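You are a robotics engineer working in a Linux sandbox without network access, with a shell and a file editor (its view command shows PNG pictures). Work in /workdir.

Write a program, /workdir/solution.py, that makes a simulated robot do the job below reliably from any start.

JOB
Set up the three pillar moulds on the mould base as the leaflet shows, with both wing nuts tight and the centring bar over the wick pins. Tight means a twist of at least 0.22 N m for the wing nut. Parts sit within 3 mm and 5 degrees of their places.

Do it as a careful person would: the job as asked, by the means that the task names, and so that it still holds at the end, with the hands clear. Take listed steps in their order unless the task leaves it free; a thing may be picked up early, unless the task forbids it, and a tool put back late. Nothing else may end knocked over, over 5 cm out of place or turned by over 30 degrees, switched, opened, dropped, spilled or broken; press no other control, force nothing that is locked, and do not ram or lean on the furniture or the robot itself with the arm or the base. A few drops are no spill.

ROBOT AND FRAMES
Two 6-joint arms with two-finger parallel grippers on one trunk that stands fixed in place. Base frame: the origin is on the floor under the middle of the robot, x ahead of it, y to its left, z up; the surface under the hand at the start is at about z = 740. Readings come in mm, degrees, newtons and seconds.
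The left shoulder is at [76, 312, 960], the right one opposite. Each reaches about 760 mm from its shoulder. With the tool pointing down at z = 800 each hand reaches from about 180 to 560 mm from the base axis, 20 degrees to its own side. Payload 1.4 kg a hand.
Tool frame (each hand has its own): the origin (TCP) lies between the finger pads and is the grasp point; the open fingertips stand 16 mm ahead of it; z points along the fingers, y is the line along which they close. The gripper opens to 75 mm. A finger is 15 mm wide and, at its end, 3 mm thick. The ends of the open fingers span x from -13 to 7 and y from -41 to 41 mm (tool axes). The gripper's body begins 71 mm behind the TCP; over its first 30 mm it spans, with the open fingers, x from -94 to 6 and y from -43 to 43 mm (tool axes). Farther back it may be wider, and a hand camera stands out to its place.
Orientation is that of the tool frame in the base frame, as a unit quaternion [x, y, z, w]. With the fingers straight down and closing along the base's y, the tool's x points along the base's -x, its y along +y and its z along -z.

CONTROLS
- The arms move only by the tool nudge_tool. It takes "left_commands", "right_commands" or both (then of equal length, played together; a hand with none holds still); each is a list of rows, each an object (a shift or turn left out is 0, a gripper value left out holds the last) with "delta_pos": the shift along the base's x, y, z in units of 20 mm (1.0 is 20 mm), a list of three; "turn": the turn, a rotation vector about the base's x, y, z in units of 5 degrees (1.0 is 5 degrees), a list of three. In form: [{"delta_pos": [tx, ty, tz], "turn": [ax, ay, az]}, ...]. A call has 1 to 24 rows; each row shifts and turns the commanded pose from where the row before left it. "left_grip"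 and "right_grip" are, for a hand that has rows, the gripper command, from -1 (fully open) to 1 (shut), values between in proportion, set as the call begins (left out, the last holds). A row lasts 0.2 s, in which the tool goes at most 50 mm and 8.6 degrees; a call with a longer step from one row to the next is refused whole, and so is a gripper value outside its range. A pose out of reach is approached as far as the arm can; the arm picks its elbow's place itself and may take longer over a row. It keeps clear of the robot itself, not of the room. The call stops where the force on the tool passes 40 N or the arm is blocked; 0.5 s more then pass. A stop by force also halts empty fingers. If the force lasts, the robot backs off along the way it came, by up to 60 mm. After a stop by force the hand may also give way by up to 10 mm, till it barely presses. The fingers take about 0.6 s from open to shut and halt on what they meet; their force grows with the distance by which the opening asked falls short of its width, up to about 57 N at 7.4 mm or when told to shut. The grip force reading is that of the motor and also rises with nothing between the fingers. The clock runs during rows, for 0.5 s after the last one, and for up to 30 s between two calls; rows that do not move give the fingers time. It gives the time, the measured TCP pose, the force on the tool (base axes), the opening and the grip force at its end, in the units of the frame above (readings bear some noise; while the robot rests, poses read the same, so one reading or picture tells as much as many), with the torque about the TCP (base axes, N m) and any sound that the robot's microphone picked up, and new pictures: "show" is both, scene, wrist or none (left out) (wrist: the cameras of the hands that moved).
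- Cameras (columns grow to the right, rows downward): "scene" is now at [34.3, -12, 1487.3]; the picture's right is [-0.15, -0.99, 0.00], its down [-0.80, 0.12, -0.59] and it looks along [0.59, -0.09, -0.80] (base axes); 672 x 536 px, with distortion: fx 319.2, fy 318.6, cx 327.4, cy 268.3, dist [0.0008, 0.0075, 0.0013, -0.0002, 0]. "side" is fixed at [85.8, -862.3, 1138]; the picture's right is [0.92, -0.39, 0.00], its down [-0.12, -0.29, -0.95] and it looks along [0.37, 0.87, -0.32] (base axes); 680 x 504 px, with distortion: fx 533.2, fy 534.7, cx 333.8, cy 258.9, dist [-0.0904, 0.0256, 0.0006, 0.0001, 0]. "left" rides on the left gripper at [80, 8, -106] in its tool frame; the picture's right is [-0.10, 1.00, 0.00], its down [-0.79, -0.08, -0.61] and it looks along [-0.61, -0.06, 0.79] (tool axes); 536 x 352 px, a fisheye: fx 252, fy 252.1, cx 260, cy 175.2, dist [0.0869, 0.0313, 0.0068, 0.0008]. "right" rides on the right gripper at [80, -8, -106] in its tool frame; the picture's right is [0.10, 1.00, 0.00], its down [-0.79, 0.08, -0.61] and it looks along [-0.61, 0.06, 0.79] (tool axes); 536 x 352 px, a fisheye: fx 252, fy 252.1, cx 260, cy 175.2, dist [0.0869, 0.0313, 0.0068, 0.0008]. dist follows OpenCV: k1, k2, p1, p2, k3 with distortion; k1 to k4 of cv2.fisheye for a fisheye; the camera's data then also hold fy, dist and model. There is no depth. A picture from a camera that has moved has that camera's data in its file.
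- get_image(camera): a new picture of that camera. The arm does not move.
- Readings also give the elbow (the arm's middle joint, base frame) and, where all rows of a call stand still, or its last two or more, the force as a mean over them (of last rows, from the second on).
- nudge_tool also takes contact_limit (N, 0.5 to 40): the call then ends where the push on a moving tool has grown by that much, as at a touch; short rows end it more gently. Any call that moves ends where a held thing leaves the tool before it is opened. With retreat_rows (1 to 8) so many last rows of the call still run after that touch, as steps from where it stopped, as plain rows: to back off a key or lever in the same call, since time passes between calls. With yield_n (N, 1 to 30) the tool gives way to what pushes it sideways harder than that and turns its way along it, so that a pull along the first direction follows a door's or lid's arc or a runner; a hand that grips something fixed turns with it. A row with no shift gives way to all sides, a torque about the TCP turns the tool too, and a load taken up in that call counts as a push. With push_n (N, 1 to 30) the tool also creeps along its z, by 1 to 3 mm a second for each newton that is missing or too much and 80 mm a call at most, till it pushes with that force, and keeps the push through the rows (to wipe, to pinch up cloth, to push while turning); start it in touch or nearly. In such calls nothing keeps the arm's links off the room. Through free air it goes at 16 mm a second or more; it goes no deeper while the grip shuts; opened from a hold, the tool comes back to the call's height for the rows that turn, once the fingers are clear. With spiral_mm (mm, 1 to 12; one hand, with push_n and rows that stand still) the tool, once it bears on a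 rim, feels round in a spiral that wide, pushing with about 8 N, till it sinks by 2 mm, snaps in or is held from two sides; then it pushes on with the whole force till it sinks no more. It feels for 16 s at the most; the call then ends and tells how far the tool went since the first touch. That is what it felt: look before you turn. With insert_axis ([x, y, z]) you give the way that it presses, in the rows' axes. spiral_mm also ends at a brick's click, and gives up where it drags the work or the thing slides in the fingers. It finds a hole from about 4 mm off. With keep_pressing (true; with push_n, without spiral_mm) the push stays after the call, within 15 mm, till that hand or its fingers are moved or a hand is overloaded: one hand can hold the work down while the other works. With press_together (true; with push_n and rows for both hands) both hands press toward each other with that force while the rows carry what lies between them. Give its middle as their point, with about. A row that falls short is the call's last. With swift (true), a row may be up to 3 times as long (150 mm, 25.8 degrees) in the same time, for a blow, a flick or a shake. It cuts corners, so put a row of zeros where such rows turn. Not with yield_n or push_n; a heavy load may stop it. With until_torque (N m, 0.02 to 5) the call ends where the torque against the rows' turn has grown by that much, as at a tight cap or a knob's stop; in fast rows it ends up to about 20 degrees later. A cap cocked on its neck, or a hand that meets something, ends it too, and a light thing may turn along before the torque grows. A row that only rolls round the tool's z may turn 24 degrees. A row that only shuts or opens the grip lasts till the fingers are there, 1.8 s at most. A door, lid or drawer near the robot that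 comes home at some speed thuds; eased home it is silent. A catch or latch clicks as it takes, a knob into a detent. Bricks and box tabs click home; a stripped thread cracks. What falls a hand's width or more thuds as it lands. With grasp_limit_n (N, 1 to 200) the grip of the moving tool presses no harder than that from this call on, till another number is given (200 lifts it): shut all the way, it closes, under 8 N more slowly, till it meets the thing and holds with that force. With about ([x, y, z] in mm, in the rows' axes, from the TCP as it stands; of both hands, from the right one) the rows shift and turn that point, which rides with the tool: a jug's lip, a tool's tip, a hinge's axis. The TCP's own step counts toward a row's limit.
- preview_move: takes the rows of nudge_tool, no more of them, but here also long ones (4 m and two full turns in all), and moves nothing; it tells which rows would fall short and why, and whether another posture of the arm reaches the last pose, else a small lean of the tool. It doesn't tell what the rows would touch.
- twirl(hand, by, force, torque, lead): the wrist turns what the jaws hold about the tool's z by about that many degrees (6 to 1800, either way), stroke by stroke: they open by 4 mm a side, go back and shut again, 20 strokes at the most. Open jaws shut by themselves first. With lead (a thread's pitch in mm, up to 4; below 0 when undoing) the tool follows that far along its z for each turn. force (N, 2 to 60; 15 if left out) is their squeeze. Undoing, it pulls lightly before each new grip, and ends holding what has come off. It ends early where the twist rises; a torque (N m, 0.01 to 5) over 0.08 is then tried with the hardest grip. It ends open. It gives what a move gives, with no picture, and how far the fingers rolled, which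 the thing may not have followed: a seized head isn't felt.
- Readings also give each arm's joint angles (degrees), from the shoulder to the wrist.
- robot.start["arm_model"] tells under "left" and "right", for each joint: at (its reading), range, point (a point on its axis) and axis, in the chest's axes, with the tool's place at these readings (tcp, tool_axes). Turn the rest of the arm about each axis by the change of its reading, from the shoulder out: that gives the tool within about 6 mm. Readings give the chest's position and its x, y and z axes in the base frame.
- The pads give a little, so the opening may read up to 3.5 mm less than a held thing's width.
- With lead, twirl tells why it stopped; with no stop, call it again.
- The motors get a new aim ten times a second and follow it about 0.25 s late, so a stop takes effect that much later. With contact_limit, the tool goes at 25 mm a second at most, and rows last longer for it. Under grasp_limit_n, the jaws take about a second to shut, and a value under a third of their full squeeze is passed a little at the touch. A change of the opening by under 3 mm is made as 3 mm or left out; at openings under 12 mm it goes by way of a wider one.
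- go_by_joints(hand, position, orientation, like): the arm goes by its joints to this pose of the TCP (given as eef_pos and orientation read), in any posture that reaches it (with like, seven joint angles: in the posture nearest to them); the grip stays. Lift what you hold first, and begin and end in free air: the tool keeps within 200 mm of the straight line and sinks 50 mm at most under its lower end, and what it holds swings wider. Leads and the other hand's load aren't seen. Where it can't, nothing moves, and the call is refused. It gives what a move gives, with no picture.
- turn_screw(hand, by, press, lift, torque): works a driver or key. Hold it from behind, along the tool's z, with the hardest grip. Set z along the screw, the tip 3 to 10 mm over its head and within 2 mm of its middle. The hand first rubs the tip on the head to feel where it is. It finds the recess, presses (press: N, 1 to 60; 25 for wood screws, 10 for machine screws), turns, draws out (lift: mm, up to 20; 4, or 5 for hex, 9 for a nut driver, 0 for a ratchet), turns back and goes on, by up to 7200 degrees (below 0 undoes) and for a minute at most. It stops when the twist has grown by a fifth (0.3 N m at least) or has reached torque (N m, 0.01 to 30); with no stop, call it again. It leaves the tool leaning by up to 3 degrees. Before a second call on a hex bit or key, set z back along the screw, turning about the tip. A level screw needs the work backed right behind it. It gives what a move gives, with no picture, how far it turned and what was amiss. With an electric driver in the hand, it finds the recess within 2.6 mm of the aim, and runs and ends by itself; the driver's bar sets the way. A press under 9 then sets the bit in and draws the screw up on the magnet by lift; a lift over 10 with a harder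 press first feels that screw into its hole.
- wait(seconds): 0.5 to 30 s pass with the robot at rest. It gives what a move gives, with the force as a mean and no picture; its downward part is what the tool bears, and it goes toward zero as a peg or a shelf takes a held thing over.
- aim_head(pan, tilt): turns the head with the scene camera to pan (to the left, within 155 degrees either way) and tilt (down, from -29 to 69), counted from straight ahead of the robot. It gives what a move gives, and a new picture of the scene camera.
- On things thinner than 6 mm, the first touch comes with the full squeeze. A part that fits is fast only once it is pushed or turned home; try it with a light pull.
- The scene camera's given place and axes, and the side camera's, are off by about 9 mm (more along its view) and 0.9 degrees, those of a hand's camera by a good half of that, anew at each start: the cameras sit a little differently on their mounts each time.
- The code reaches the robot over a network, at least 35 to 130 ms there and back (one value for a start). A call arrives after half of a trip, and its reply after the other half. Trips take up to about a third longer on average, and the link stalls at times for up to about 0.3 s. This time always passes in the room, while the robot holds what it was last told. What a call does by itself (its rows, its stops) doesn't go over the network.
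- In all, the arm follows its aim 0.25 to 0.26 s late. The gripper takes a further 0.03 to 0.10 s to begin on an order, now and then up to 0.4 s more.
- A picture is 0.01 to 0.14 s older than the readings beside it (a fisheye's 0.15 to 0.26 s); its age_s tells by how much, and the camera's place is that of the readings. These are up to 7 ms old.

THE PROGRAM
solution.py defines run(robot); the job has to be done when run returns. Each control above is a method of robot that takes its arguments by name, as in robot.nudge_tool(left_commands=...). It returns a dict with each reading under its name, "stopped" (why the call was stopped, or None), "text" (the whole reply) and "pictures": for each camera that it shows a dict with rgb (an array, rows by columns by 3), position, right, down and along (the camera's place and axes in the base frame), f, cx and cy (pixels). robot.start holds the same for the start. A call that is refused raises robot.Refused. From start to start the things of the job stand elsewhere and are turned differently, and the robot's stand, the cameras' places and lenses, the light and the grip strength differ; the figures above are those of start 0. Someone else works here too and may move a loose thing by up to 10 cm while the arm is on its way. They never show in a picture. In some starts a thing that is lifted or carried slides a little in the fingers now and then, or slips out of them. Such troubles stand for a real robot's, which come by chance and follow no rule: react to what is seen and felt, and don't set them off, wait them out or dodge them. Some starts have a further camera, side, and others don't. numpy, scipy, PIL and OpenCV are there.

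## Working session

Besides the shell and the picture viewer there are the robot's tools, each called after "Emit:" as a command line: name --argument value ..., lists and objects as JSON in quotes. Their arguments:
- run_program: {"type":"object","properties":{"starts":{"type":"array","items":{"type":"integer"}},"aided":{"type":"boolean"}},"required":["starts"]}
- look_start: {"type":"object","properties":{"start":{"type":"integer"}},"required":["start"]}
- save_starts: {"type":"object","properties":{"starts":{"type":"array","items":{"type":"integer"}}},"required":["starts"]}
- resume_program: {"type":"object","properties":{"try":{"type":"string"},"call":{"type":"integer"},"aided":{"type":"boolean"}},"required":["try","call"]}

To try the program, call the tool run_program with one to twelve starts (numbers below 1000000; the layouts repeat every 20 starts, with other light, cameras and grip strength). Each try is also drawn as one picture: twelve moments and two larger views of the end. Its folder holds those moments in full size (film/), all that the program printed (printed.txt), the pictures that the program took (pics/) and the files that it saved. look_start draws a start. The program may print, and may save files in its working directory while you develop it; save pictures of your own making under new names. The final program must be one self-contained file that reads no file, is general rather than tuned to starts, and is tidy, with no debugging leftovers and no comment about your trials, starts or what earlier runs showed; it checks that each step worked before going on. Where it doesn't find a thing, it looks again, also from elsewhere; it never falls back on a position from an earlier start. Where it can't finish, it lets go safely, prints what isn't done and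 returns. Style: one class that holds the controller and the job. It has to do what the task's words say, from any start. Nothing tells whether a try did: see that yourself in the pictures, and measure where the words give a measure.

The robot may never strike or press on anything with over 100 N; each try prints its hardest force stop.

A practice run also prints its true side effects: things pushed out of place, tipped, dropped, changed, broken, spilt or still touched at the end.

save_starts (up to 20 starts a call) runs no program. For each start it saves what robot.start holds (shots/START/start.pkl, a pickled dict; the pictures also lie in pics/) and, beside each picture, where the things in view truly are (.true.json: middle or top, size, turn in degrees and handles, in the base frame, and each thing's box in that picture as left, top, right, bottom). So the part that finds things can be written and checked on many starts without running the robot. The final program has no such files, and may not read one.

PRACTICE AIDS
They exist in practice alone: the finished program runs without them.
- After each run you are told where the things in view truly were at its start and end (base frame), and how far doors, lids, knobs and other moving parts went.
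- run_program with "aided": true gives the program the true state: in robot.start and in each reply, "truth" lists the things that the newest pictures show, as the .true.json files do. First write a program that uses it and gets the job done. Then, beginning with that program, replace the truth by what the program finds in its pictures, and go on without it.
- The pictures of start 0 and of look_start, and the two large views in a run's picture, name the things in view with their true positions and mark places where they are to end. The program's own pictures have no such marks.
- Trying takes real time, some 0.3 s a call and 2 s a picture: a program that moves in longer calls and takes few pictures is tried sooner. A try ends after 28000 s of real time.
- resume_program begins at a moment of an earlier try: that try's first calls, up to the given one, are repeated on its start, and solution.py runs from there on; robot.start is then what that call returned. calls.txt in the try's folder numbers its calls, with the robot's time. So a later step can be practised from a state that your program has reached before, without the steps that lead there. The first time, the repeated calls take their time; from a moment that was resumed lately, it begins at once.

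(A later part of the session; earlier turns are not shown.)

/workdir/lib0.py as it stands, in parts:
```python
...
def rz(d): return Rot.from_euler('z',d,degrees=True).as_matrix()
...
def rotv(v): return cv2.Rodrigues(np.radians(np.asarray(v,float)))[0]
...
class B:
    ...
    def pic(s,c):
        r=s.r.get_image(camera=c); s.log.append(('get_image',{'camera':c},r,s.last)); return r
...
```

Emit:
run_program --starts '[18,5]' --aided true

```text
start 18: the program ran to its end; ended at 148 s after 89 calls; force stops 0; side effects: none; picture: runs/003_start18/film.png
truly, at the start (base frame, mm): mould base middle [412.0, -57.0, 798.0], turned 168.0 degrees; small seal middle [319.0, 255.0, 755.0], turned -171.0 degrees; wick pin middle [509.0, 343.0, 814.0], turned -82.0 degrees; small mould tube middle [449.0, 191.0, 789.0], turned -82.0 degrees; medium seal middle [273.0, 322.0, 752.0], turned 177.0 degrees; wick pin middle [518.0, 273.0, 814.0], turned -82.0 degrees; medium mould tube middle [419.0, 428.0, 761.0], turned -172.0 degrees; large seal middle [424.0, 287.0, 755.0], turned 74.0 degrees; wick pin middle [527.0, 205.0, 814.0], turned -82.0 degrees; large mould tube middle [353.0, 157.0, 789.0], turned -121.0 degrees; clamp plate middle [410.0, -321.0, 761.0], turned 0.0 degrees; centring bar middle [382.0, -444.0, 752.0], turned -126.0 degrees; wing nut middle [522.0, -253.0, 755.0], turned -179.0 degrees; wing nut middle [442.0, -174.0, 748.0], turned -80.0 degrees; clamp board middle [410.0, -295.0, 749.0], turned -90.0 degrees; black bag middle [140.0, 866.0, 949.0], its own corners [[8.0, 670.0, 948.0], [271.0, 670.0, 951.0], [271.0, 1070.0, 948.0], [8.0, 1070.0, 948.0]], 100% lying open
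truly, at the end (base frame, mm): mould base middle [412.0, -57.0, 798.0], turned 168.0 degrees; small seal middle [319.0, 255.0, 755.0], turned -171.0 degrees; wick pin middle [509.0, 343.0, 814.0], turned -82.0 degrees; small mould tube middle [449.0, 191.0, 789.0], turned -82.0 degrees; medium seal middle [273.0, 322.0, 752.0], turned 177.0 degrees; wick pin middle [518.0, 273.0, 814.0], turned -82.0 degrees; medium mould tube middle [419.0, 428.0, 761.0], turned -172.0 degrees; large seal middle [424.0, 287.0, 755.0], turned 74.0 degrees; wick pin middle [527.0, 205.0, 814.0], turned -82.0 degrees; large mould tube middle [353.0, 157.0, 789.0], turned -121.0 degrees; clamp plate middle [410.0, -321.0, 761.0], turned 0.0 degrees; centring bar middle [382.0, -444.0, 752.0], turned -126.0 degrees; wing nut middle [522.0, -253.0, 755.0], turned -179.0 degrees; wing nut middle [442.0, -174.0, 748.0], turned -80.0 degrees; clamp board middle [410.0, -295.0, 749.0], turned -90.0 degrees; seal board middle [428.0, 262.0, 755.0], turned -82.0 degrees
4  0.5 -0.5  0.4  0.3  0.2] dir [-1 -1  1 -1 -1 -1] fk [-0.3 -0.2  0.4] [ 0.  -0.   0.1]
right qerr [ 0.1  0.7 -0.6  0.4 -0.4 -0.4] dir [-1 -1  1 -1  1  1] fk [-0.1 -0.1 -0. ] [-0.1  0.  -0.1]
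right qerr [ 0.3  0.4 -0.2  0.1 -0.1  0.3] dir [-1 -1  1 -1  1 -1] fk [-0.   0.3  0.2] [0.1 0.  0. ]
right qerr [-0.2 -0.3  0.3  0.  -0.2 -0.4] dir [ 1  1 -1  1  1  1] fk [-0.   0.3  0.3] [ 0. -0. -0.]
right qerr [ 0.2 -0.3 -0.1  0.3  0.3  0.4] dir [-1  1  1 -1 -1 -1] fk [ 0.4 -0.   0.5] [ 0.  -0.1 -0. ]
right qerr [ 0.   0.3 -0.2  0.2 -0.  -0.4] dir [-1 -1  1 -1 -1  1] fk [0.5 0.2 0.8] [ 0.1 -0.2 -0. ]
right qerr [-0.2 -0.5  0.5 -0.1 -0.5  0.1] dir [ 1  1 -1  1  1 -1] fk [-0.3  0.  -0.4] [-0.1  0.   0.1]
right qerr [ 0.1  0.2  0.3 -0.1  0.2  0.1] dir [-1  1  1 -1 -1 -1] fk [-0.2  0.6 -0.3] [0.  0.1 0.1]
right qerr [-0.2 -0.3  0.1 -0.2 -0.1 -0.3] dir [ 1  1 -1  1  1  1] fk [0.6 0.2 0.5] [ 0.  -0.  -0.1]
right qerr [-0.1  0.2 -0.2  0.1 -0.3  0. ] dir [ 1 -1  1 -1  1 -1] fk [ 0.2 -0.1  0.3] [ 0.1 -0.  -0.1]
right t 92.0 goal [ 300 -330  960] err [-0.1  1.3  0.2] [ 0.3  0.2 -0.3] None [-0.8, -0.6, -0.4] [-6.0, 3.4, 0.0, 105.7, 71.2, 89.6, -5.7]
left qerr [ 0.1 -0.1  0.1  0.2 -0.1  0.5] dir [ 1  1 -1 -1  1 -1] fk [-0.2  0.4  0.1] [-0.   0.   0.1]
left qerr [-0.1  0.2  0.4 -0.4 -0.  -0.3] dir [ 1 -1  1 -1 -1  1] fk [ 0.3 -0.2  0.4] [-0.1 -0.  -0. ]
left qerr [ 0.2 -0.5  0.8 -0.5  0.1  0.2] dir [-1  1 -1  1 -1 -1] fk [0.  0.3 0.1] [-0.   0.   0.1]
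left qerr [-0.1 -0.5  0.4 -0.4 -0.1 -0. ] dir [ 1  1 -1  1  1 -1] fk [-0.1  0.5  0.1] [-0.   0.1  0. ]
left qerr [ 0.1  0.4 -0.2  0.3  0.3 -0.3] dir [-1 -1  1 -1 -1  1] fk [-0.3  0.4  0.2] [0.  0.  0.1]
left qerr [-0.1 -0.4  0.3 -0.1  0.1 -0.2] dir [ 1  1 -1  1  1  1] fk [-0.2 -0.2  0.6] [-0.1 -0.1 -0.1]
left qerr [-0.3  0.5 -0.1 -0.   0.1  0.2] dir [ 1 -1  1  1 -1 -1] fk [-0.3  0.2 -0.1] [-0.1  0.1 -0. ]
left qerr [-0.3  0.6 -0.5  0.1 -0.3 -0.4] dir [ 1 -1  1 -1  1  1] fk [0.1 0.2 0.2] [0.  0.1 0.1]
left qerr [ 0.1 -0.2  0.2 -0.2  0.2 -0.5] dir [-1  1 -1  1 -1  1] fk [-0.   0.1  0.6] [ 0. -0. -0.]
left qerr [ 0.1  0.5 -0.6  0.7 -0.   0.4] dir [-1 -1  1 -1 -1 -1] fk [-0.4  0.2 -0.2] [0.1 0.1 0.1]
left qerr [-0.2 -0.5  0.7 -0.6 -0.3 -0.5] dir [ 1  1 -1  1  1  1] fk [ 0.2 -0.2  0.2] [-0.1 -0.   0.1]
left qerr [ 0.  -0.1 -0.2  0.3  0.3 -0.6] dir [-1  1 -1  1 -1  1] fk [-0.2  0.1 -0.2] [0.  0.1 0. ]
left t 148.4 goal [300 330 960] err [ 4.   3.7 -1.6] [ 0.  -0.2  0.1] None [-1.2, -1.0, -0.3] [-6.7, 4.0, 0.0, 105.4, 70.5, 90.0, -6.6]

start 5: the program ran to its end; ended at 147 s after 89 calls; force stops 0; side effects: none; picture: runs/003_start5/film.png
truly, at the start (base frame, mm): mould base middle [396.0, -34.0, 798.0], turned 171.0 degrees; small seal middle [269.0, 131.0, 752.0], turned -115.0 degrees; wick pin middle [507.0, 269.0, 814.0], turned -91.0 degrees; small mould tube middle [582.0, 165.0, 777.0], turned 180.0 degrees; medium seal middle [407.0, 88.0, 754.0], turned -89.0 degrees; wick pin middle [506.0, 199.0, 814.0], turned -91.0 degrees; medium mould tube middle [462.0, 263.0, 789.0], turned 99.0 degrees; large seal middle [353.0, 329.0, 752.0], turned -178.0 degrees; wick pin middle [503.0, 129.0, 814.0], turned -91.0 degrees; large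 mould tube middle [290.0, 210.0, 789.0], turned 174.0 degrees; clamp plate middle [410.0, -371.0, 761.0], turned 0.0 degrees; centring bar middle [419.0, -509.0, 751.0], turned -107.0 degrees; wing nut middle [393.0, -303.0, 755.0], turned -48.0 degrees; wing nut middle [558.0, -260.0, 750.0], turned -87.0 degrees; black bag middle [140.0, 816.0, 949.0], its own corners [[8.0, 620.0, 948.0], [271.0, 620.0, 951.0], [271.0, 1020.0, 948.0], [8.0, 1020.0, 948.0]], 100% lying open; clamp board middle [410.0, -345.0, 749.0], turned -90.0 degrees
truly, at the end (base frame, mm): mould base middle [396.0, -34.0, 798.0], turned 171.0 degrees; small seal middle [269.0, 131.0, 752.0], turned -115.0 degrees; wick pin middle [507.0, 269.0, 814.0], turned -91.0 degrees; small mould tube middle [582.0, 165.0, 777.0], turned 180.0 degrees; medium seal middle [407.0, 88.0, 754.0], turned -89.0 degrees; wick pin middle [506.0, 199.0, 814.0], turned -91.0 degrees; medium mould tube middle [462.0, 263.0, 789.0], turned 99.0 degrees; large seal middle [353.0, 329.0, 752.0], turned -178.0 degrees; wick pin middle [503.0, 129.0, 814.0], turned -91.0 degrees; large mould tube middle [290.0, 210.0, 789.0], turned 174.0 degrees; clamp plate middle [410.0, -371.0, 761.0], turned 0.0 degrees; centring bar middle [419.0, -509.0, 751.0], turned -107.0 degrees; wing nut middle [393.0, -303.0, 755.0], turned -48.0 degrees; wing nut middle [558.0, -260.0, 750.0], turned -87.0 degrees; clamp board middle [410.0, -345.0, 749.0], turned -90.0 degrees; seal board middle [414.0, 202.0, 755.0], turned -91.0 degrees
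err [ 0.1  0.4 -0.1 -0.   0.2  0.3] dir [-1 -1  1 -1 -1 -1] fk [0.5 0.3 0.4] [ 0.  -0.1  0.1]
right qerr [ 0.2  0.4 -0.3  0.2 -0.2 -0.2] dir [-1 -1  1 -1  1  1] fk [-0.3  0.1  0.6] [0.1 0.  0. ]
right qerr [ 0.2  0.3 -0.1  0.  -0.1  0.5] dir [-1 -1  1 -1  1 -1] fk [ 0.4 -0.1  0.1] [-0.1 -0.  -0. ]
right qerr [-0.2 -0.5  0.7 -0.4 -0.3 -0.1] dir [ 1  1 -1  1  1  1] fk [ 0.  -0.2  0.2] [ 0.  -0.   0.1]
right qerr [ 0.1 -0.3  0.4 -0.2  0.   0.3] dir [-1  1 -1 -1 -1 -1] fk [ 0.1  0.1 -0.2] [-0.  -0.   0.1]
right qerr [ 0.   0.7 -0.4  0.2  0.2 -0.5] dir [-1 -1  1 -1 -1  1] fk [ 0.4  0.1 -0.4] [-0.   0.1 -0. ]
right qerr [-0.1 -0.4  0.5 -0.6  0.   0.6] dir [ 1  1 -1  1  1 -1] fk [ 0.1 -0.1  0.3] [ 0.1 -0.   0.1]
right qerr [ 0.   0.1 -0.3 -0.1  0.   0.5] dir [-1  1  1 -1 -1 -1] fk [0.2 0.2 0.1] [ 0.  0. -0.]
right qerr [-0.1 -0.1  0.2 -0.3  0.1 -0.3] dir [ 1  1 -1  1  1  1] fk [-0.1  0.4 -0.3] [-0.  0.  0.]
right qerr [-0.3  0.4 -0.4  0.1 -0.2  0.3] dir [ 1 -1  1 -1  1 -1] fk [0.3 0.1 0.4] [ 0.2 -0.1 -0. ]
right t 94.4 goal [ 300 -330  960] err [-1.2  1.1 -0.8] [ 0.2 -0.3  0.1] None [0.2, 0.2, -0.3] [-5.9, 2.6, 0.0, 106.6, 70.5, 89.8, -6.0]
left qerr [-0.2 -0.7  0.3 -0.  -0.4  0.3] dir [ 1  1 -1 -1  1 -1] fk [0.2 0.  0.3] [ 0.  -0.1 -0. ]
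left qerr [ 0.1 -0.6  0.7 -0.6  0.2 -0.2] dir [-1  1 -1  1 -1  1] fk [-0.2  0.2  0. ] [ 0.  0. -0.]
left qerr [-0.3  0.2  0.1 -0.2 -0.3 -0.4] dir [ 1 -1  1 -1  1  1] fk [0.3 0.2 0.4] [-0.1 -0.   0.1]
left qerr [-0.  -0.3  0.1 -0.2 -0.1  0. ] dir [-1  1 -1  1 -1 -1] fk [ 0.1 -0.4  0.4] [ 0.  -0.1  0. ]
left qerr [ 0.  -0.2 -0.2  0.2 -0.4  0.2] dir [ 1  1 -1  1  1 -1] fk [ 0.2 -0.2  0. ] [-0.  -0.1  0.2]
left qerr [ 0.2 -0.5  0.5 -0.1  0.3 -0.2] dir [-1  1 -1  1 -1  1] fk [ 0.2  0.3 -0. ] [-0.  0.  0.]
left qerr [-0.2  0.3  0.   0.  -0.3  0.2] dir [ 1 -1  1 -1  1 -1] fk [-0.3 -0.1  0.1] [ 0.   0.1 -0.1]
left qerr [-0.3 -0.1 -0.1  0.2 -0.4 -0.6] dir [ 1  1 -1  1  1  1] fk [ 0.1  0.5 -0.2] [0. 0. 0.]
left qerr [-0.1  0.8 -0.8  0.4  0.1  0.3] dir [ 1 -1  1  1 -1 -1] fk [ 0.1 -0.3  0.3] [-0.1 -0.  -0. ]
left qerr [ 0.1 -0.1 -0.4  0.2 -0.3 -0.4] dir [-1  1 -1  1  1  1] fk [-0.  -0.4  0.4] [-0. -0.  0.]
left qerr [-0.1  0.5 -0.6  0.5 -0.2  0.3] dir [ 1 -1  1 -1  1 -1] fk [ 0.3 -0.1  0.4] [-0.1  0.   0. ]
left qerr [ 0.1 -0.4  0.4 -0.3  0.4 -0.2] dir [-1  1 -1  1 -1  1] fk [-0.1  0.4  0.4] [ 0.  -0.1 -0. ]
left t 146.9 goal [300 330 960] err [ 1.8 -1.3 -4.3] [-0.1  0.1  0.2] None [2.2, 0.0, 0.8] [-5.8, 3.7, 0.0, 106.3, 70.1, 89.9, -5.6]
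```

```bash
cd /workdir; ls runs; cat runs/003*/printed.txt
```

```text
002_start0
003_start18
003_start5
right qerr [-0.3 -0.1 -0.4  0.2 -0.5 -0.3] dir [ 1  1  1 -1  1  1] fk [-0.   0.  -0.3] [ 0. -0.  0.]
right qerr [ 0.2 -0.3  0.4 -0.4  0.5 -0.1] dir [-1  1 -1  1 -1 -1] fk [ 0.   0.4 -0.1] [ 0.1 -0.1  0.1]
right qerr [ 0.5 -0.2  0.3 -0.3  0.2  0.4] dir [-1  1 -1  1 -1 -1] fk [-0.1  0.7  0.4] [ 0.1  0.  -0. ]
right qerr [ 0.1  0.3 -0.2  0.2  0.2  0.2] dir [-1 -1  1 -1 -1 -1] fk [-0.1 -0.2  0.2] [-0.1  0.   0.1]
right qerr [-0.1  0.1  0.1  0.2  0.1 -0.3] dir [ 1 -1  1 -1 -1  1] fk [-0.1  0.2  0.3] [ 0. -0.  0.]
right qerr [ 0.1 -0.1 -0.   0.2 -0.3  0.1] dir [-1  1 -1  1  1 -1] fk [-0.2  0.3 -0.1] [-0.  0. -0.]
right qerr [-0.1 -0.5  0.5 -0.5 -0.2 -0. ] dir [ 1  1 -1  1  1  1] fk [-0.3  0.5 -0.2] [ 0.  -0.1  0.1]
right qerr [-0.   0.3 -0.1 -0.1 -0.   0.2] dir [ 1 -1  1 -1  1 -1] fk [0.2 0.3 0.6] [ 0.1 -0.   0.1]
right qerr [ 0.1  0.4 -0.2  0.2  0.4  0.1] dir [-1 -1  1 -1 -1 -1] fk [ 0.2 -0.   0. ] [-0.1  0.  -0. ]
right qerr [ 0.2 -0.1 -0.4  0.1 -0.1 -0.3] dir [-1  1 -1  1  1  1] fk [-0.2  0.2  0.5] [-0.  0.  0.]
right qerr [ 0.4 -0.1  0.2 -0.   0.3 -0.1] dir [-1 -1  1 -1 -1  1] fk [-0.3  0.1  0.4] [ 0.  -0.   0.1]
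right qerr [-0.1 -0.3  0.3 -0.3 -0.  -0.2] dir [ 1  1 -1  1  1  1] fk [-0.  0.  0.] [-0.1 -0.  -0. ]
right qerr [ 0.1  0.4 -0.3  0.2  0.1 -0.1] dir [-1 -1  1 -1 -1  1] fk [0.  0.2 0.3] [ 0.1 -0.   0. ]
right qerr [ 0.  -0.3  0.2  0.2 -0.2  0.5] dir [ 1  1 -1  1  1 -1] fk [-0.4 -0.  -0.1] [-0.  -0.1 -0.1]
right qerr [ 0.4  0.5 -0.5  0.4  0.3  0.2] dir [-1 -1  1 -1 -1 -1] fk [-0.3 -0.2  0.4] [ 0.  -0.   0.1]
right qerr [ 0.1  0.7 -0.6  0.4 -0.4 -0.4] dir [-1 -1  1 -1  1  1] fk [-0.1 -0.1 -0. ] [-0.1  0.  -0.1]
right qerr [ 0.3  0.4 -0.2  0.1 -0.1  0.3] dir [-1 -1  1 -1  1 -1] fk [-0.   0.3  0.2] [0.1 0.  0. ]
right qerr [-0.2 -0.3  0.3  0.  -0.2 -0.4] dir [ 1  1 -1  1  1  1] fk [-0.   0.3  0.3] [ 0. -0. -0.]
right qerr [ 0.2 -0.3 -0.1  0.3  0.3  0.4] dir [-1  1  1 -1 -1 -1] fk [ 0.4 -0.   0.5] [ 0.  -0.1 -0. ]
right qerr [ 0.   0.3 -0.2  0.2 -0.  -0.4] dir [-1 -1  1 -1 -1  1] fk [0.5 0.2 0.8] [ 0.1 -0.2 -0. ]
right qerr [-0.2 -0.5  0.5 -0.1 -0.5  0.1] dir [ 1  1 -1  1  1 -1] fk [-0.3  0.  -0.4] [-0.1  0.   0.1]
right qerr [ 0.1  0.2  0.3 -0.1  0.2  0.1] dir [-1  1  1 -1 -1 -1] fk [-0.2  0.6 -0.3] [0.  0.1 0.1]
right qerr [-0.2 -0.3  0.1 -0.2 -0.1 -0.3] dir [ 1  1 -1  1  1  1] fk [0.6 0.2 0.5] [ 0.  -0.  -0.1]
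right qerr [-0.1  0.2 -0.2  0.1 -0.3  0. ] dir [ 1 -1  1 -1  1 -1] fk [ 0.2 -0.1  0.3] [ 0.1 -0.  -0.1]
right t 92.0 goal [ 300 -330  960] err [-0.1  1.3  0.2] [ 0.3  0.2 -0.3] None [-0.8, -0.6, -0.4] [-6.0, 3.4, 0.0, 105.7, 71.2, 89.6, -5.7]
left qerr [ 0.1 -0.1  0.1  0.2 -0.1  0.5] dir [ 1  1 -1 -1  1 -1] fk [-0.2  0.4  0.1] [-0.   0.   0.1]
left qerr [-0.1  0.2  0.4 -0.4 -0.  -0.3] dir [ 1 -1  1 -1 -1  1] fk [ 0.3 -0.2  0.4] [-0.1 -0.  -0. ]
left qerr [ 0.2 -0.5  0.8 -0.5  0.1  0.2] dir [-1  1 -1  1 -1 -1] fk [0.  0.3 0.1] [-0.   0.   0.1]
left qerr [-0.1 -0.5  0.4 -0.4 -0.1 -0. ] dir [ 1  1 -1  1  1 -1] fk [-0.1  0.5  0.1] [-0.   0.1  0. ]
left qerr [ 0.1  0.4 -0.2  0.3  0.3 -0.3] dir [-1 -1  1 -1 -1  1] fk [-0.3  0.4  0.2] [0.  0.  0.1]
left qerr [-0.1 -0.4  0.3 -0.1  0.1 -0.2] dir [ 1  1 -1  1  1  1] fk [-0.2 -0.2  0.6] [-0.1 -0.1 -0.1]
left qerr [-0.3  0.5 -0.1 -0.   0.1  0.2] dir [ 1 -1  1  1 -1 -1] fk [-0.3  0.2 -0.1] [-0.1  0.1 -0. ]
left qerr [-0.3  0.6 -0.5  0.1 -0.3 -0.4] dir [ 1 -1  1 -1  1  1] fk [0.1 0.2 0.2] [0.  0.1 0.1]
left qerr [ 0.1 -0.2  0.2 -0.2  0.2 -0.5] dir [-1  1 -1  1 -1  1] fk [-0.   0.1  0.6] [ 0. -0. -0.]
left qerr [ 0.1  0.5 -0.6  0.7 -0.   0.4] dir [-1 -1  1 -1 -1 -1] fk [-0.4  0.2 -0.2] [0.1 0.1 0.1]
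left qerr [-0.2 -0.5  0.7 -0.6 -0.3 -0.5] dir [ 1  1 -1  1  1  1] fk [ 0.2 -0.2  0.2] [-0.1 -0.   0.1]
left qerr [ 0.  -0.1 -0.2  0.3  0.3 -0.6] dir [-1  1 -1  1 -1  1] fk [-0.2  0.1 -0.2] [0.  0.1 0. ]
left t 148.4 goal [300 330 960] err [ 4.   3.7 -1.6] [ 0.  -0.2  0.1] None [-1.2, -1.0, -0.3] [-6.7, 4.0, 0.0, 105.4, 70.5, 90.0, -6.6]
right qerr [-0.4 -0.1 -0.6  0.6 -0.4 -0.6] dir [ 1 -1  1 -1  1  1] fk [0.5 0.1 0.1] [ 0.1 -0.  -0. ]
right qerr [ 0.1 -0.6  0.6 -0.4  0.1  0.2] dir [-1  1 -1  1 -1 -1] fk [ 0.2  0.  -0.2] [ 0.  0. -0.]
right qerr [ 0.1 -0.1  0.  -0.2  0.1  0.5] dir [-1  1 -1  1 -1 -1] fk [-0.3 -0.1 -0.3] [-0.   0.1 -0. ]
right qerr [ 0.1  0.5 -0.5  0.5  0.3  0.3] dir [-1 -1  1 -1 -1 -1] fk [ 0.2 -0.1 -0. ] [-0.1 -0.  -0. ]
right qerr [-0.   0.5 -0.7  0.7  0.3 -0.4] dir [ 1 -1  1 -1 -1  1] fk [0.2 0.4 0.6] [ 0.1 -0.   0.1]
right qerr [ 0.1 -0.4  0.4 -0.3 -0.1  0.4] dir [-1  1 -1  1  1 -1] fk [0.1 0.4 0.3] [ 0.1 -0.1  0. ]
right qerr [-0.2 -0.4  0.3 -0.1 -0.4 -0. ] dir [ 1  1 -1  1  1  1] fk [-0.1  0.2 -0.2] [-0.  0. -0.]
right qerr [-0.1  0.3 -0.2  0.2 -0.2  0.2] dir [ 1 -1  1 -1  1 -1] fk [ 0.2  0.1 -0. ] [-0. -0.  0.]
right qerr [-0.   0.5 -0.3  0.1  0.1  0. ] dir [-1 -1  1 -1 -1 -1] fk [ 0.  -0.1 -0.2] [-0.   0.   0.1]
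right qerr [ 0.3 -0.6  0.8 -0.8 -0.1 -0.3] dir [-1  1 -1  1  1  1] fk [-0.1 -0.2 -0.3] [-0.1 -0.1 -0. ]
right qerr [ 0.2  0.5 -0.3  0.3  0.3 -0.3] dir [-1 -1  1 -1 -1  1] fk [-0.1 -0.2 -0.1] [-0.   0.1  0.1]
right qerr [-0.  -0.6  1.  -1.   0.  -0. ] dir [ 1  1 -1  1  1  1] fk [-0.2 -0.1  0.2] [-0.1 -0.   0. ]
right qerr [-0.   0.6 -0.4  0.2  0.1 -0. ] dir [ 1 -1  1 -1 -1  1] fk [0.3 0.2 0. ] [ 0.1 -0.1  0. ]
right qerr [-0.2 -0.6  1.  -0.8 -0.3  0.2] dir [ 1  1 -1  1  1 -1] fk [-0.2  0.  -0.5] [-0.1  0.1  0.1]
right qerr [ 0.1  0.4 -0.1 -0.   0.2  0.3] dir [-1 -1  1 -1 -1 -1] fk [0.5 0.3 0.4] [ 0.  -0.1  0.1]
right qerr [ 0.2  0.4 -0.3  0.2 -0.2 -0.2] dir [-1 -1  1 -1  1  1] fk [-0.3  0.1  0.6] [0.1 0.  0. ]
right qerr [ 0.2  0.3 -0.1  0.  -0.1  0.5] dir [-1 -1  1 -1  1 -1] fk [ 0.4 -0.1  0.1] [-0.1 -0.  -0. ]
right qerr [-0.2 -0.5  0.7 -0.4 -0.3 -0.1] dir [ 1  1 -1  1  1  1] fk [ 0.  -0.2  0.2] [ 0.  -0.   0.1]
right qerr [ 0.1 -0.3  0.4 -0.2  0.   0.3] dir [-1  1 -1 -1 -1 -1] fk [ 0.1  0.1 -0.2] [-0.  -0.   0.1]
right qerr [ 0.   0.7 -0.4  0.2  0.2 -0.5] dir [-1 -1  1 -1 -1  1] fk [ 0.4  0.1 -0.4] [-0.   0.1 -0. ]
right qerr [-0.1 -0.4  0.5 -0.6  0.   0.6] dir [ 1  1 -1  1  1 -1] fk [ 0.1 -0.1  0.3] [ 0.1 -0.   0.1]
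right qerr [ 0.   0.1 -0.3 -0.1  0.   0.5] dir [-1  1  1 -1 -1 -1] fk [0.2 0.2 0.1] [ 0.  0. -0.]
right qerr [-0.1 -0.1  0.2 -0.3  0.1 -0.3] dir [ 1  1 -1  1  1  1] fk [-0.1  0.4 -0.3] [-0.  0.  0.]
right qerr [-0.3  0.4 -0.4  0.1 -0.2  0.3] dir [ 1 -1  1 -1  1 -1] fk [0.3 0.1 0.4] [ 0.2 -0.1 -0. ]
right t 94.4 goal [ 300 -330  960] err [-1.2  1.1 -0.8] [ 0.2 -0.3  0.1] None [0.2, 0.2, -0.3] [-5.9, 2.6, 0.0, 106.6, 70.5, 89.8, -6.0]
left qerr [-0.2 -0.7  0.3 -0.  -0.4  0.3] dir [ 1  1 -1 -1  1 -1] fk [0.2 0.  0.3] [ 0.  -0.1 -0. ]
left qerr [ 0.1 -0.6  0.7 -0.6  0.2 -0.2] dir [-1  1 -1  1 -1  1] fk [-0.2  0.2  0. ] [ 0.  0. -0.]
left qerr [-0.3  0.2  0.1 -0.2 -0.3 -0.4] dir [ 1 -1  1 -1  1  1] fk [0.3 0.2 0.4] [-0.1 -0.   0.1]
left qerr [-0.  -0.3  0.1 -0.2 -0.1  0. ] dir [-1  1 -1  1 -1 -1] fk [ 0.1 -0.4  0.4] [ 0.  -0.1  0. ]
left qerr [ 0.  -0.2 -0.2  0.2 -0.4  0.2] dir [ 1  1 -1  1  1 -1] fk [ 0.2 -0.2  0. ] [-0.  -0.1  0.2]
left qerr [ 0.2 -0.5  0.5 -0.1  0.3 -0.2] dir [-1  1 -1  1 -1  1] fk [ 0.2  0.3 -0. ] [-0.  0.  0.]
left qerr [-0.2  0.3  0.   0.  -0.3  0.2] dir [ 1 -1  1 -1  1 -1] fk [-0.3 -0.1  0.1] [ 0.   0.1 -0.1]
left qerr [-0.3 -0.1 -0.1  0.2 -0.4 -0.6] dir [ 1  1 -1  1  1  1] fk [ 0.1  0.5 -0.2] [0. 0. 0.]
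left qerr [-0.1  0.8 -0.8  0.4  0.1  0.3] dir [ 1 -1  1  1 -1 -1] fk [ 0.1 -0.3  0.3] [-0.1 -0.  -0. ]
left qerr [ 0.1 -0.1 -0.4  0.2 -0.3 -0.4] dir [-1  1 -1  1  1  1] fk [-0.  -0.4  0.4] [-0. -0.  0.]
left qerr [-0.1  0.5 -0.6  0.5 -0.2  0.3] dir [ 1 -1  1 -1  1 -1] fk [ 0.3 -0.1  0.4] [-0.1  0.   0. ]
left qerr [ 0.1 -0.4  0.4 -0.3  0.4 -0.2] dir [-1  1 -1  1 -1  1] fk [-0.1  0.4  0.4] [ 0.  -0.1 -0. ]
left t 146.9 goal [300 330 960] err [ 1.8 -1.3 -4.3] [-0.1  0.1  0.2] None [2.2, 0.0, 0.8] [-5.8, 3.7, 0.0, 106.3, 70.1, 89.9, -5.6]
```

```bash
cd /workdir; cat > cam.py <<'E'
import numpy as np, cv2
from lib0 import *
class Cam:
    def __init__(s,pic):
        s.rgb=pic['rgb']; s.h,s.w=s.rgb.shape[:2]
        s.p=np.array(pic['position'],float)
        s.R=Rot.from_matrix(np.array([pic['right'],pic['down'],pic['along']],float).T).as_matrix()
        s.f=np.array([pic['f'],pic.get('fy',pic['f'])]); s.c=np.array([pic['cx'],pic['cy']])
        s.d=np.array(pic.get('dist',[0]*5),float); s.fish=pic.get('model')=='fisheye'
    def pc(s,X):
        X=np.asarray(X,float); k=s.d
        if s.fish:
            r=np.hypot(X[...,0],X[...,1])+1e-9; t=np.arctan2(r,X[...,2]); t2=t*t
            m=t*(1+t2*(k[0]+t2*(k[1]+t2*(k[2]+t2*k[3]))))/r
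            return X[...,:2]*m[...,None]*s.f+s.c
        z=np.maximum(X[...,2],1e-3); x=X[...,0]/z;y=X[...,1]/z; r2=x*x+y*y
        m=1+r2*(k[0]+r2*(k[1]+r2*k[4]))
        return np.stack([x*m+2*k[2]*x*y+k[3]*(r2+2*x*x),y*m+k[2]*(r2+2*y*y)+2*k[3]*x*y],-1)*s.f+s.c
    def proj(s,P): return s.pc((np.asarray(P,float)-s.p)@s.R)
    def rayc(s,uv):
        uv=np.asarray(uv,float); K=np.array([[s.f[0],0,s.c[0]],[0,s.f[1],s.c[1]],[0,0,1]])
        if s.fish:
            n=(uv-s.c)/s.f; r=np.linalg.norm(n,axis=-1)+1e-9; t=r.copy();k=s.d
            for i in range(8):
                t2=t*t; t-=(t*(1+t2*(k[0]+t2*(k[1]+t2*(k[2]+t2*k[3]))))-r)/(1+t2*(3*k[0]+t2*(5*k[1]+t2*(7*k[2]+t2*9*k[3]))))
            return np.concatenate([n*(np.sin(t)/r)[...,None],np.cos(t)[...,None]],-1)
        n=cv2.undistortPoints(uv.reshape(-1,1,2),K,s.d).reshape(uv.shape)
        v=np.concatenate([n,np.ones_like(n[...,:1])],-1); return v/np.linalg.norm(v,axis=-1,keepdims=True)
    def ray(s,uv): return s.rayc(uv)@s.R.T
    def onz(s,uv,z):
        d=s.ray(uv); return s.p+d*((z-s.p[2])/d[...,2])[...,None]
def pics(run):
    L=pickle.load(open(f'runs/{run}/log.pkl','rb'))
    return L[0][2],[(e[1]['camera'],Cam(e[2]['pictures'][e[1]['camera']]),e[3],e[2].get('truth')) for e in L if e[0]=='get_image']
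def grid(ims,cols,out):
    h=max(i.shape[0] for i in ims);w=max(i.shape[1] for i in ims)
    W=np.zeros((h*((len(ims)+cols-1)//cols),w*cols,3),np.uint8)
    for k,i in enumerate(ims): W[(k//cols)*h:(k//cols)*h+i.shape[0],(k%cols)*w:(k%cols)*w+i.shape[1]]=i
    cv2.imwrite(out,W[...,::-1])
def circ(c,r,n=48):
    a=np.linspace(0,2*np.pi,n,endpoint=False); return np.array(c)+np.stack([r*np.cos(a),r*np.sin(a),0*a],1)
E
cat > t1.py <<'E'
from cam import *
st,P=pics('003_start18')
ims=[]
for h,c,r,t in P[:24:2]:
    im=c.rgb.copy()
    R=rz(168); o=np.array([412,-57,740.])
    pts=np.array([[x,y,z] for x in(-120,120) for y in(-42,42) for z in(0,16)]+[[x,0,116] for x in(-104,104)])
    for u in c.proj(pts@R.T+o): cv2.circle(im,tuple(np.round(u).astype(int)),2,(0,255,0),-1)
    ims.append(im[::-1,::-1])
grid(ims,3,'v/a.png')
E
python3 t1.py
```

```text
(no output)
```

View /workdir/v/a.png

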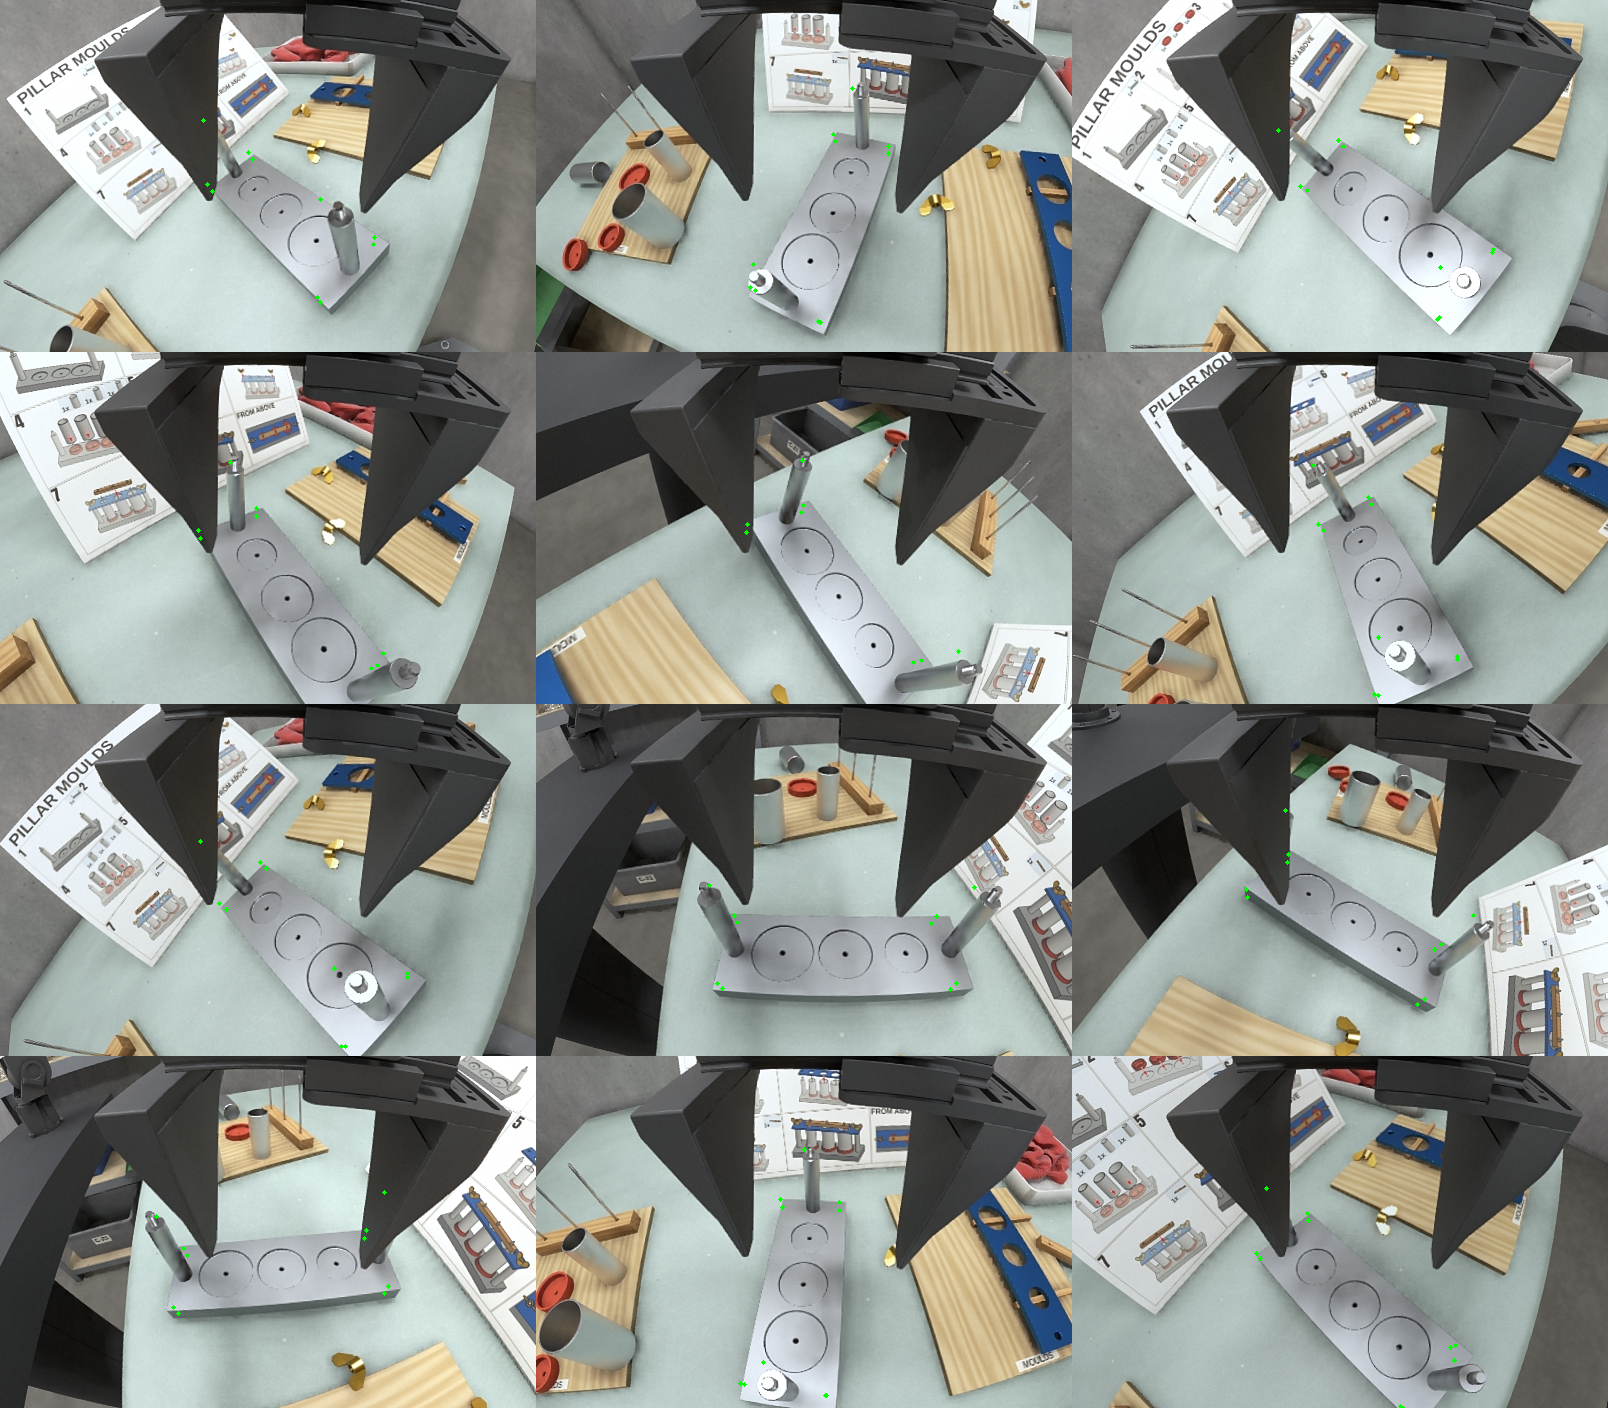

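```bash
cd /workdir; cat > t1.py <<'E'
from cam import *
st,P=pics('003_start18')
c=P[14][1]; im=c.rgb[::-1,::-1]
a=cv2.resize(im[160:320,140:490],None,fx=4,fy=4,interpolation=cv2.INTER_CUBIC)
c=P[20][1]; im=c.rgb[::-1,::-1]
b=cv2.resize(im[70:352,190:330],None,fx=4,fy=4,interpolation=cv2.INTER_CUBIC)
b=np.rot90(b)
grid([a,b],1,'v/a.png')
E
python3 t1.py
```

```text
(no output)
```

View /workdir/v/a.png

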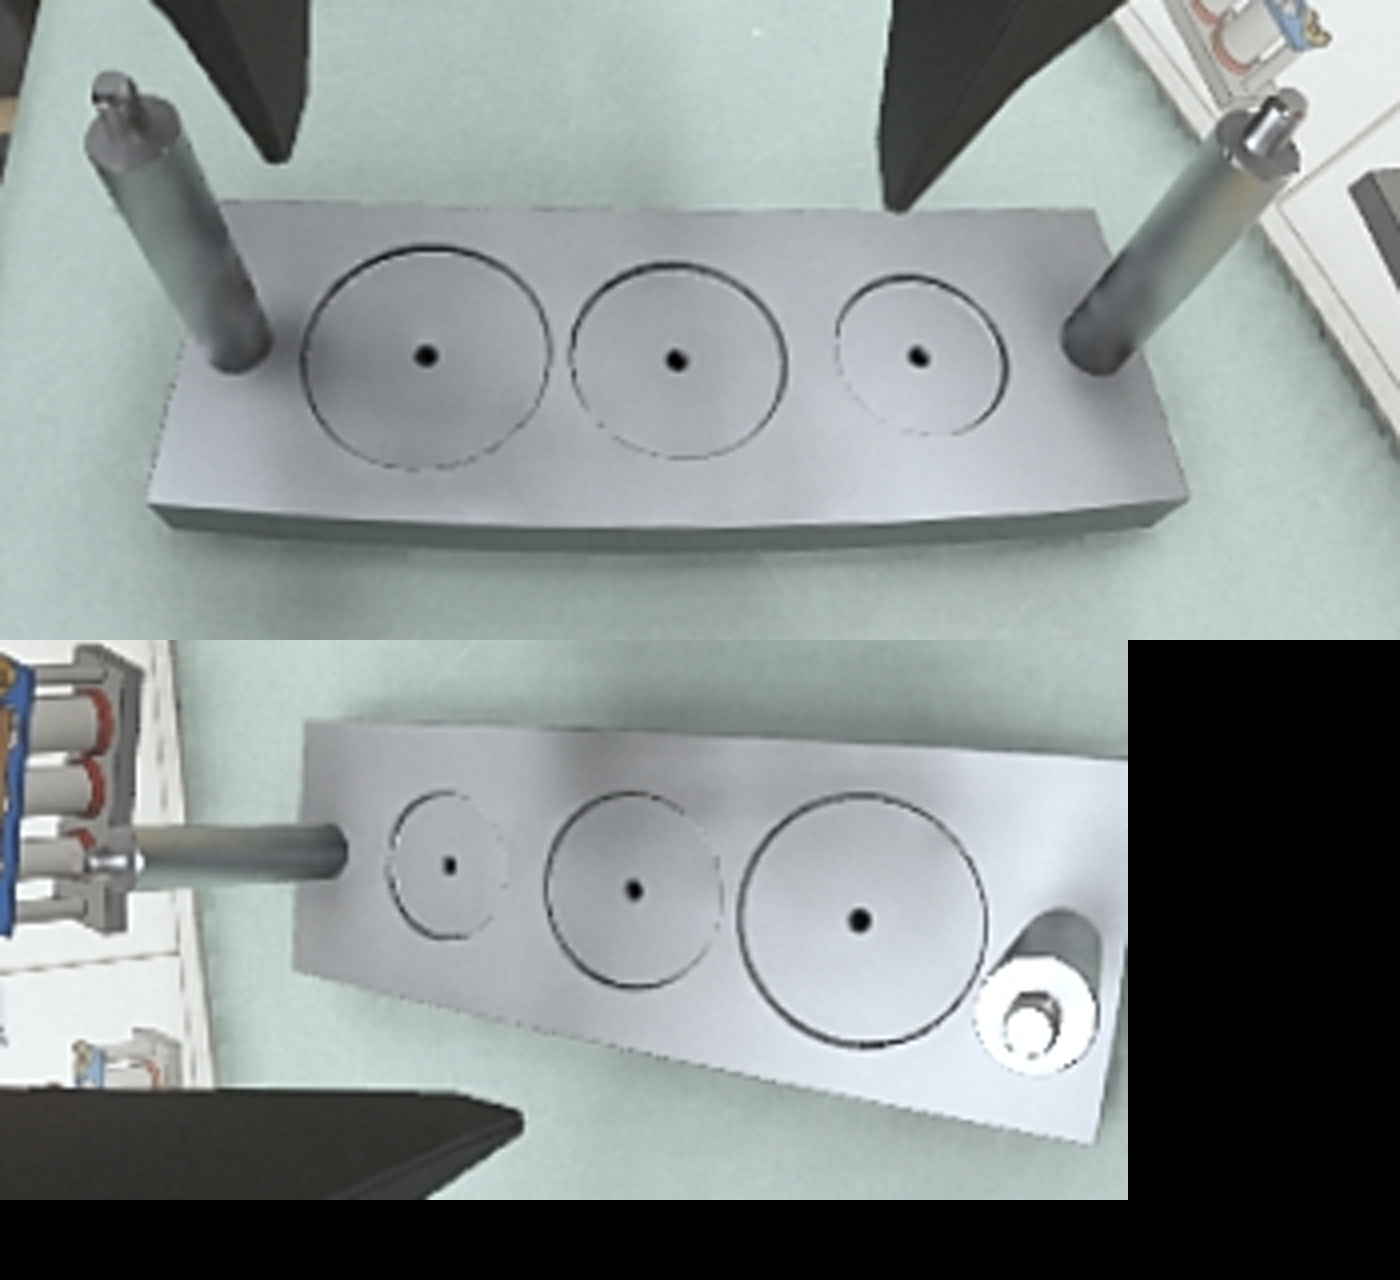

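```bash
cd /workdir; cat > t1.py <<'E'
from cam import *
from scipy.optimize import least_squares
st,P=pics('003_start18')
c=P[14][1]
def px(u): 
    u=(np.array(u,float)+.5)/4-.5+[140,160]; return np.array([535,351])-u
R=rz(168); o=np.array([412,-57,740.])
c.p=(c.p-o)@R; c.R=R.T@c.R
U=px([(222,202),(1095,211),(1188,495),(148,503),(173,528),(1152,526)])
print(c.onz(U,16))
p0,R0=c.p.copy(),c.R.copy()
sg=np.sign(c.onz(U,16)[:,:2])
def f(x):
    c.p=p0+x[:3]; c.R=rotv(x[3:6])@R0
    X=np.c_[sg*[120,42],[x[6]]*4+[0,0]]
    return (c.proj(X)-U).ravel()
s=least_squares(f,[0,0,0,0,0,0,16]); print(s.x,s.fun); f(s.x); H=s.x[6]
print(c.onz(px([(426,356),(676,360),(919,357)]),H-2))
print(c.onz(px([(303,360),(550,356),(572,360),(786,368),(836,345),(1008,368),(430,244),(670,263),(908,274)]),H))
print(c.onz(px([(113,88),(1290,103)]),116))
for z in (96,100,104): print(c.onz(px([(133,135),(1258,143),(87,145),(179,125)]),z))
print(c.onz(px([(238,345),(1098,345)]),H))
E
python3 t1.py
```

```text
[[ 123.3312713   -42.47338434   16.        ]
 [-137.58935598  -40.35638149   16.        ]
 [-137.22457211   47.83541374   16.        ]
 [ 122.94570214   48.91725295   16.        ]
 [ 115.08206639   54.5557164    16.        ]
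 [-124.63161006   54.81481382   16.        ]]
[  9.76837243 -10.854993   -17.12564514  -0.48956233   0.87229461
  -0.2660565   18.96686195] [-0.26425344  0.21575288  1.00252213  0.59961695 -0.46973016 -0.85416006
 -0.00207694  0.16357351 -0.09570938 -0.21392901 -0.11348301  0.14022223]
[[ 60.46248797   0.34541925  16.96686195]
 [  0.46507705   0.24441155  16.96686195]
 [-59.99043389   0.47965511  16.96686195]]
[[ 89.78567947   3.8343714   18.96686195]
 [ 30.66443327   0.48788797  18.96686195]
 [ 25.4359387    1.45362001  18.96686195]
 [-25.58232015   3.58062011  18.96686195]
 [-38.73181454  -2.36009946  18.96686195]
 [-81.66865805   5.39319779  18.96686195]
 [ 62.08356076 -30.5751708   18.96686195]
 [  0.74571105 -26.01859836  18.96686195]
 [-61.02665743 -22.27473595  18.96686195]]
[[ 104.59591211    3.64094196  116.        ]
 [-103.27718366    3.85177483  116.        ]]
[[ 109.1826636    -2.34873588   96.        ]
 [-111.33081041   -3.0675393    96.        ]
 [ 117.82426483    0.4064448    96.        ]
 [ 100.61641044   -5.08444401   96.        ]]
[[ 106.90684671    0.85612773  100.        ]
 [-107.35422305    0.15770515  100.        ]
 [ 115.30342534    3.53318845  100.        ]
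 [  98.58347974   -1.80201256  100.        ]]
[[ 104.63102981    4.06099134  104.        ]
 [-103.37763569    3.3829496   104.        ]
 [ 112.78258585    6.65993211  104.        ]
 [  96.55054903    1.48041889  104.        ]]
[[ 106.67956661    0.78391002   18.96686195]
 [-108.06930857    0.27087062   18.96686195]]
```

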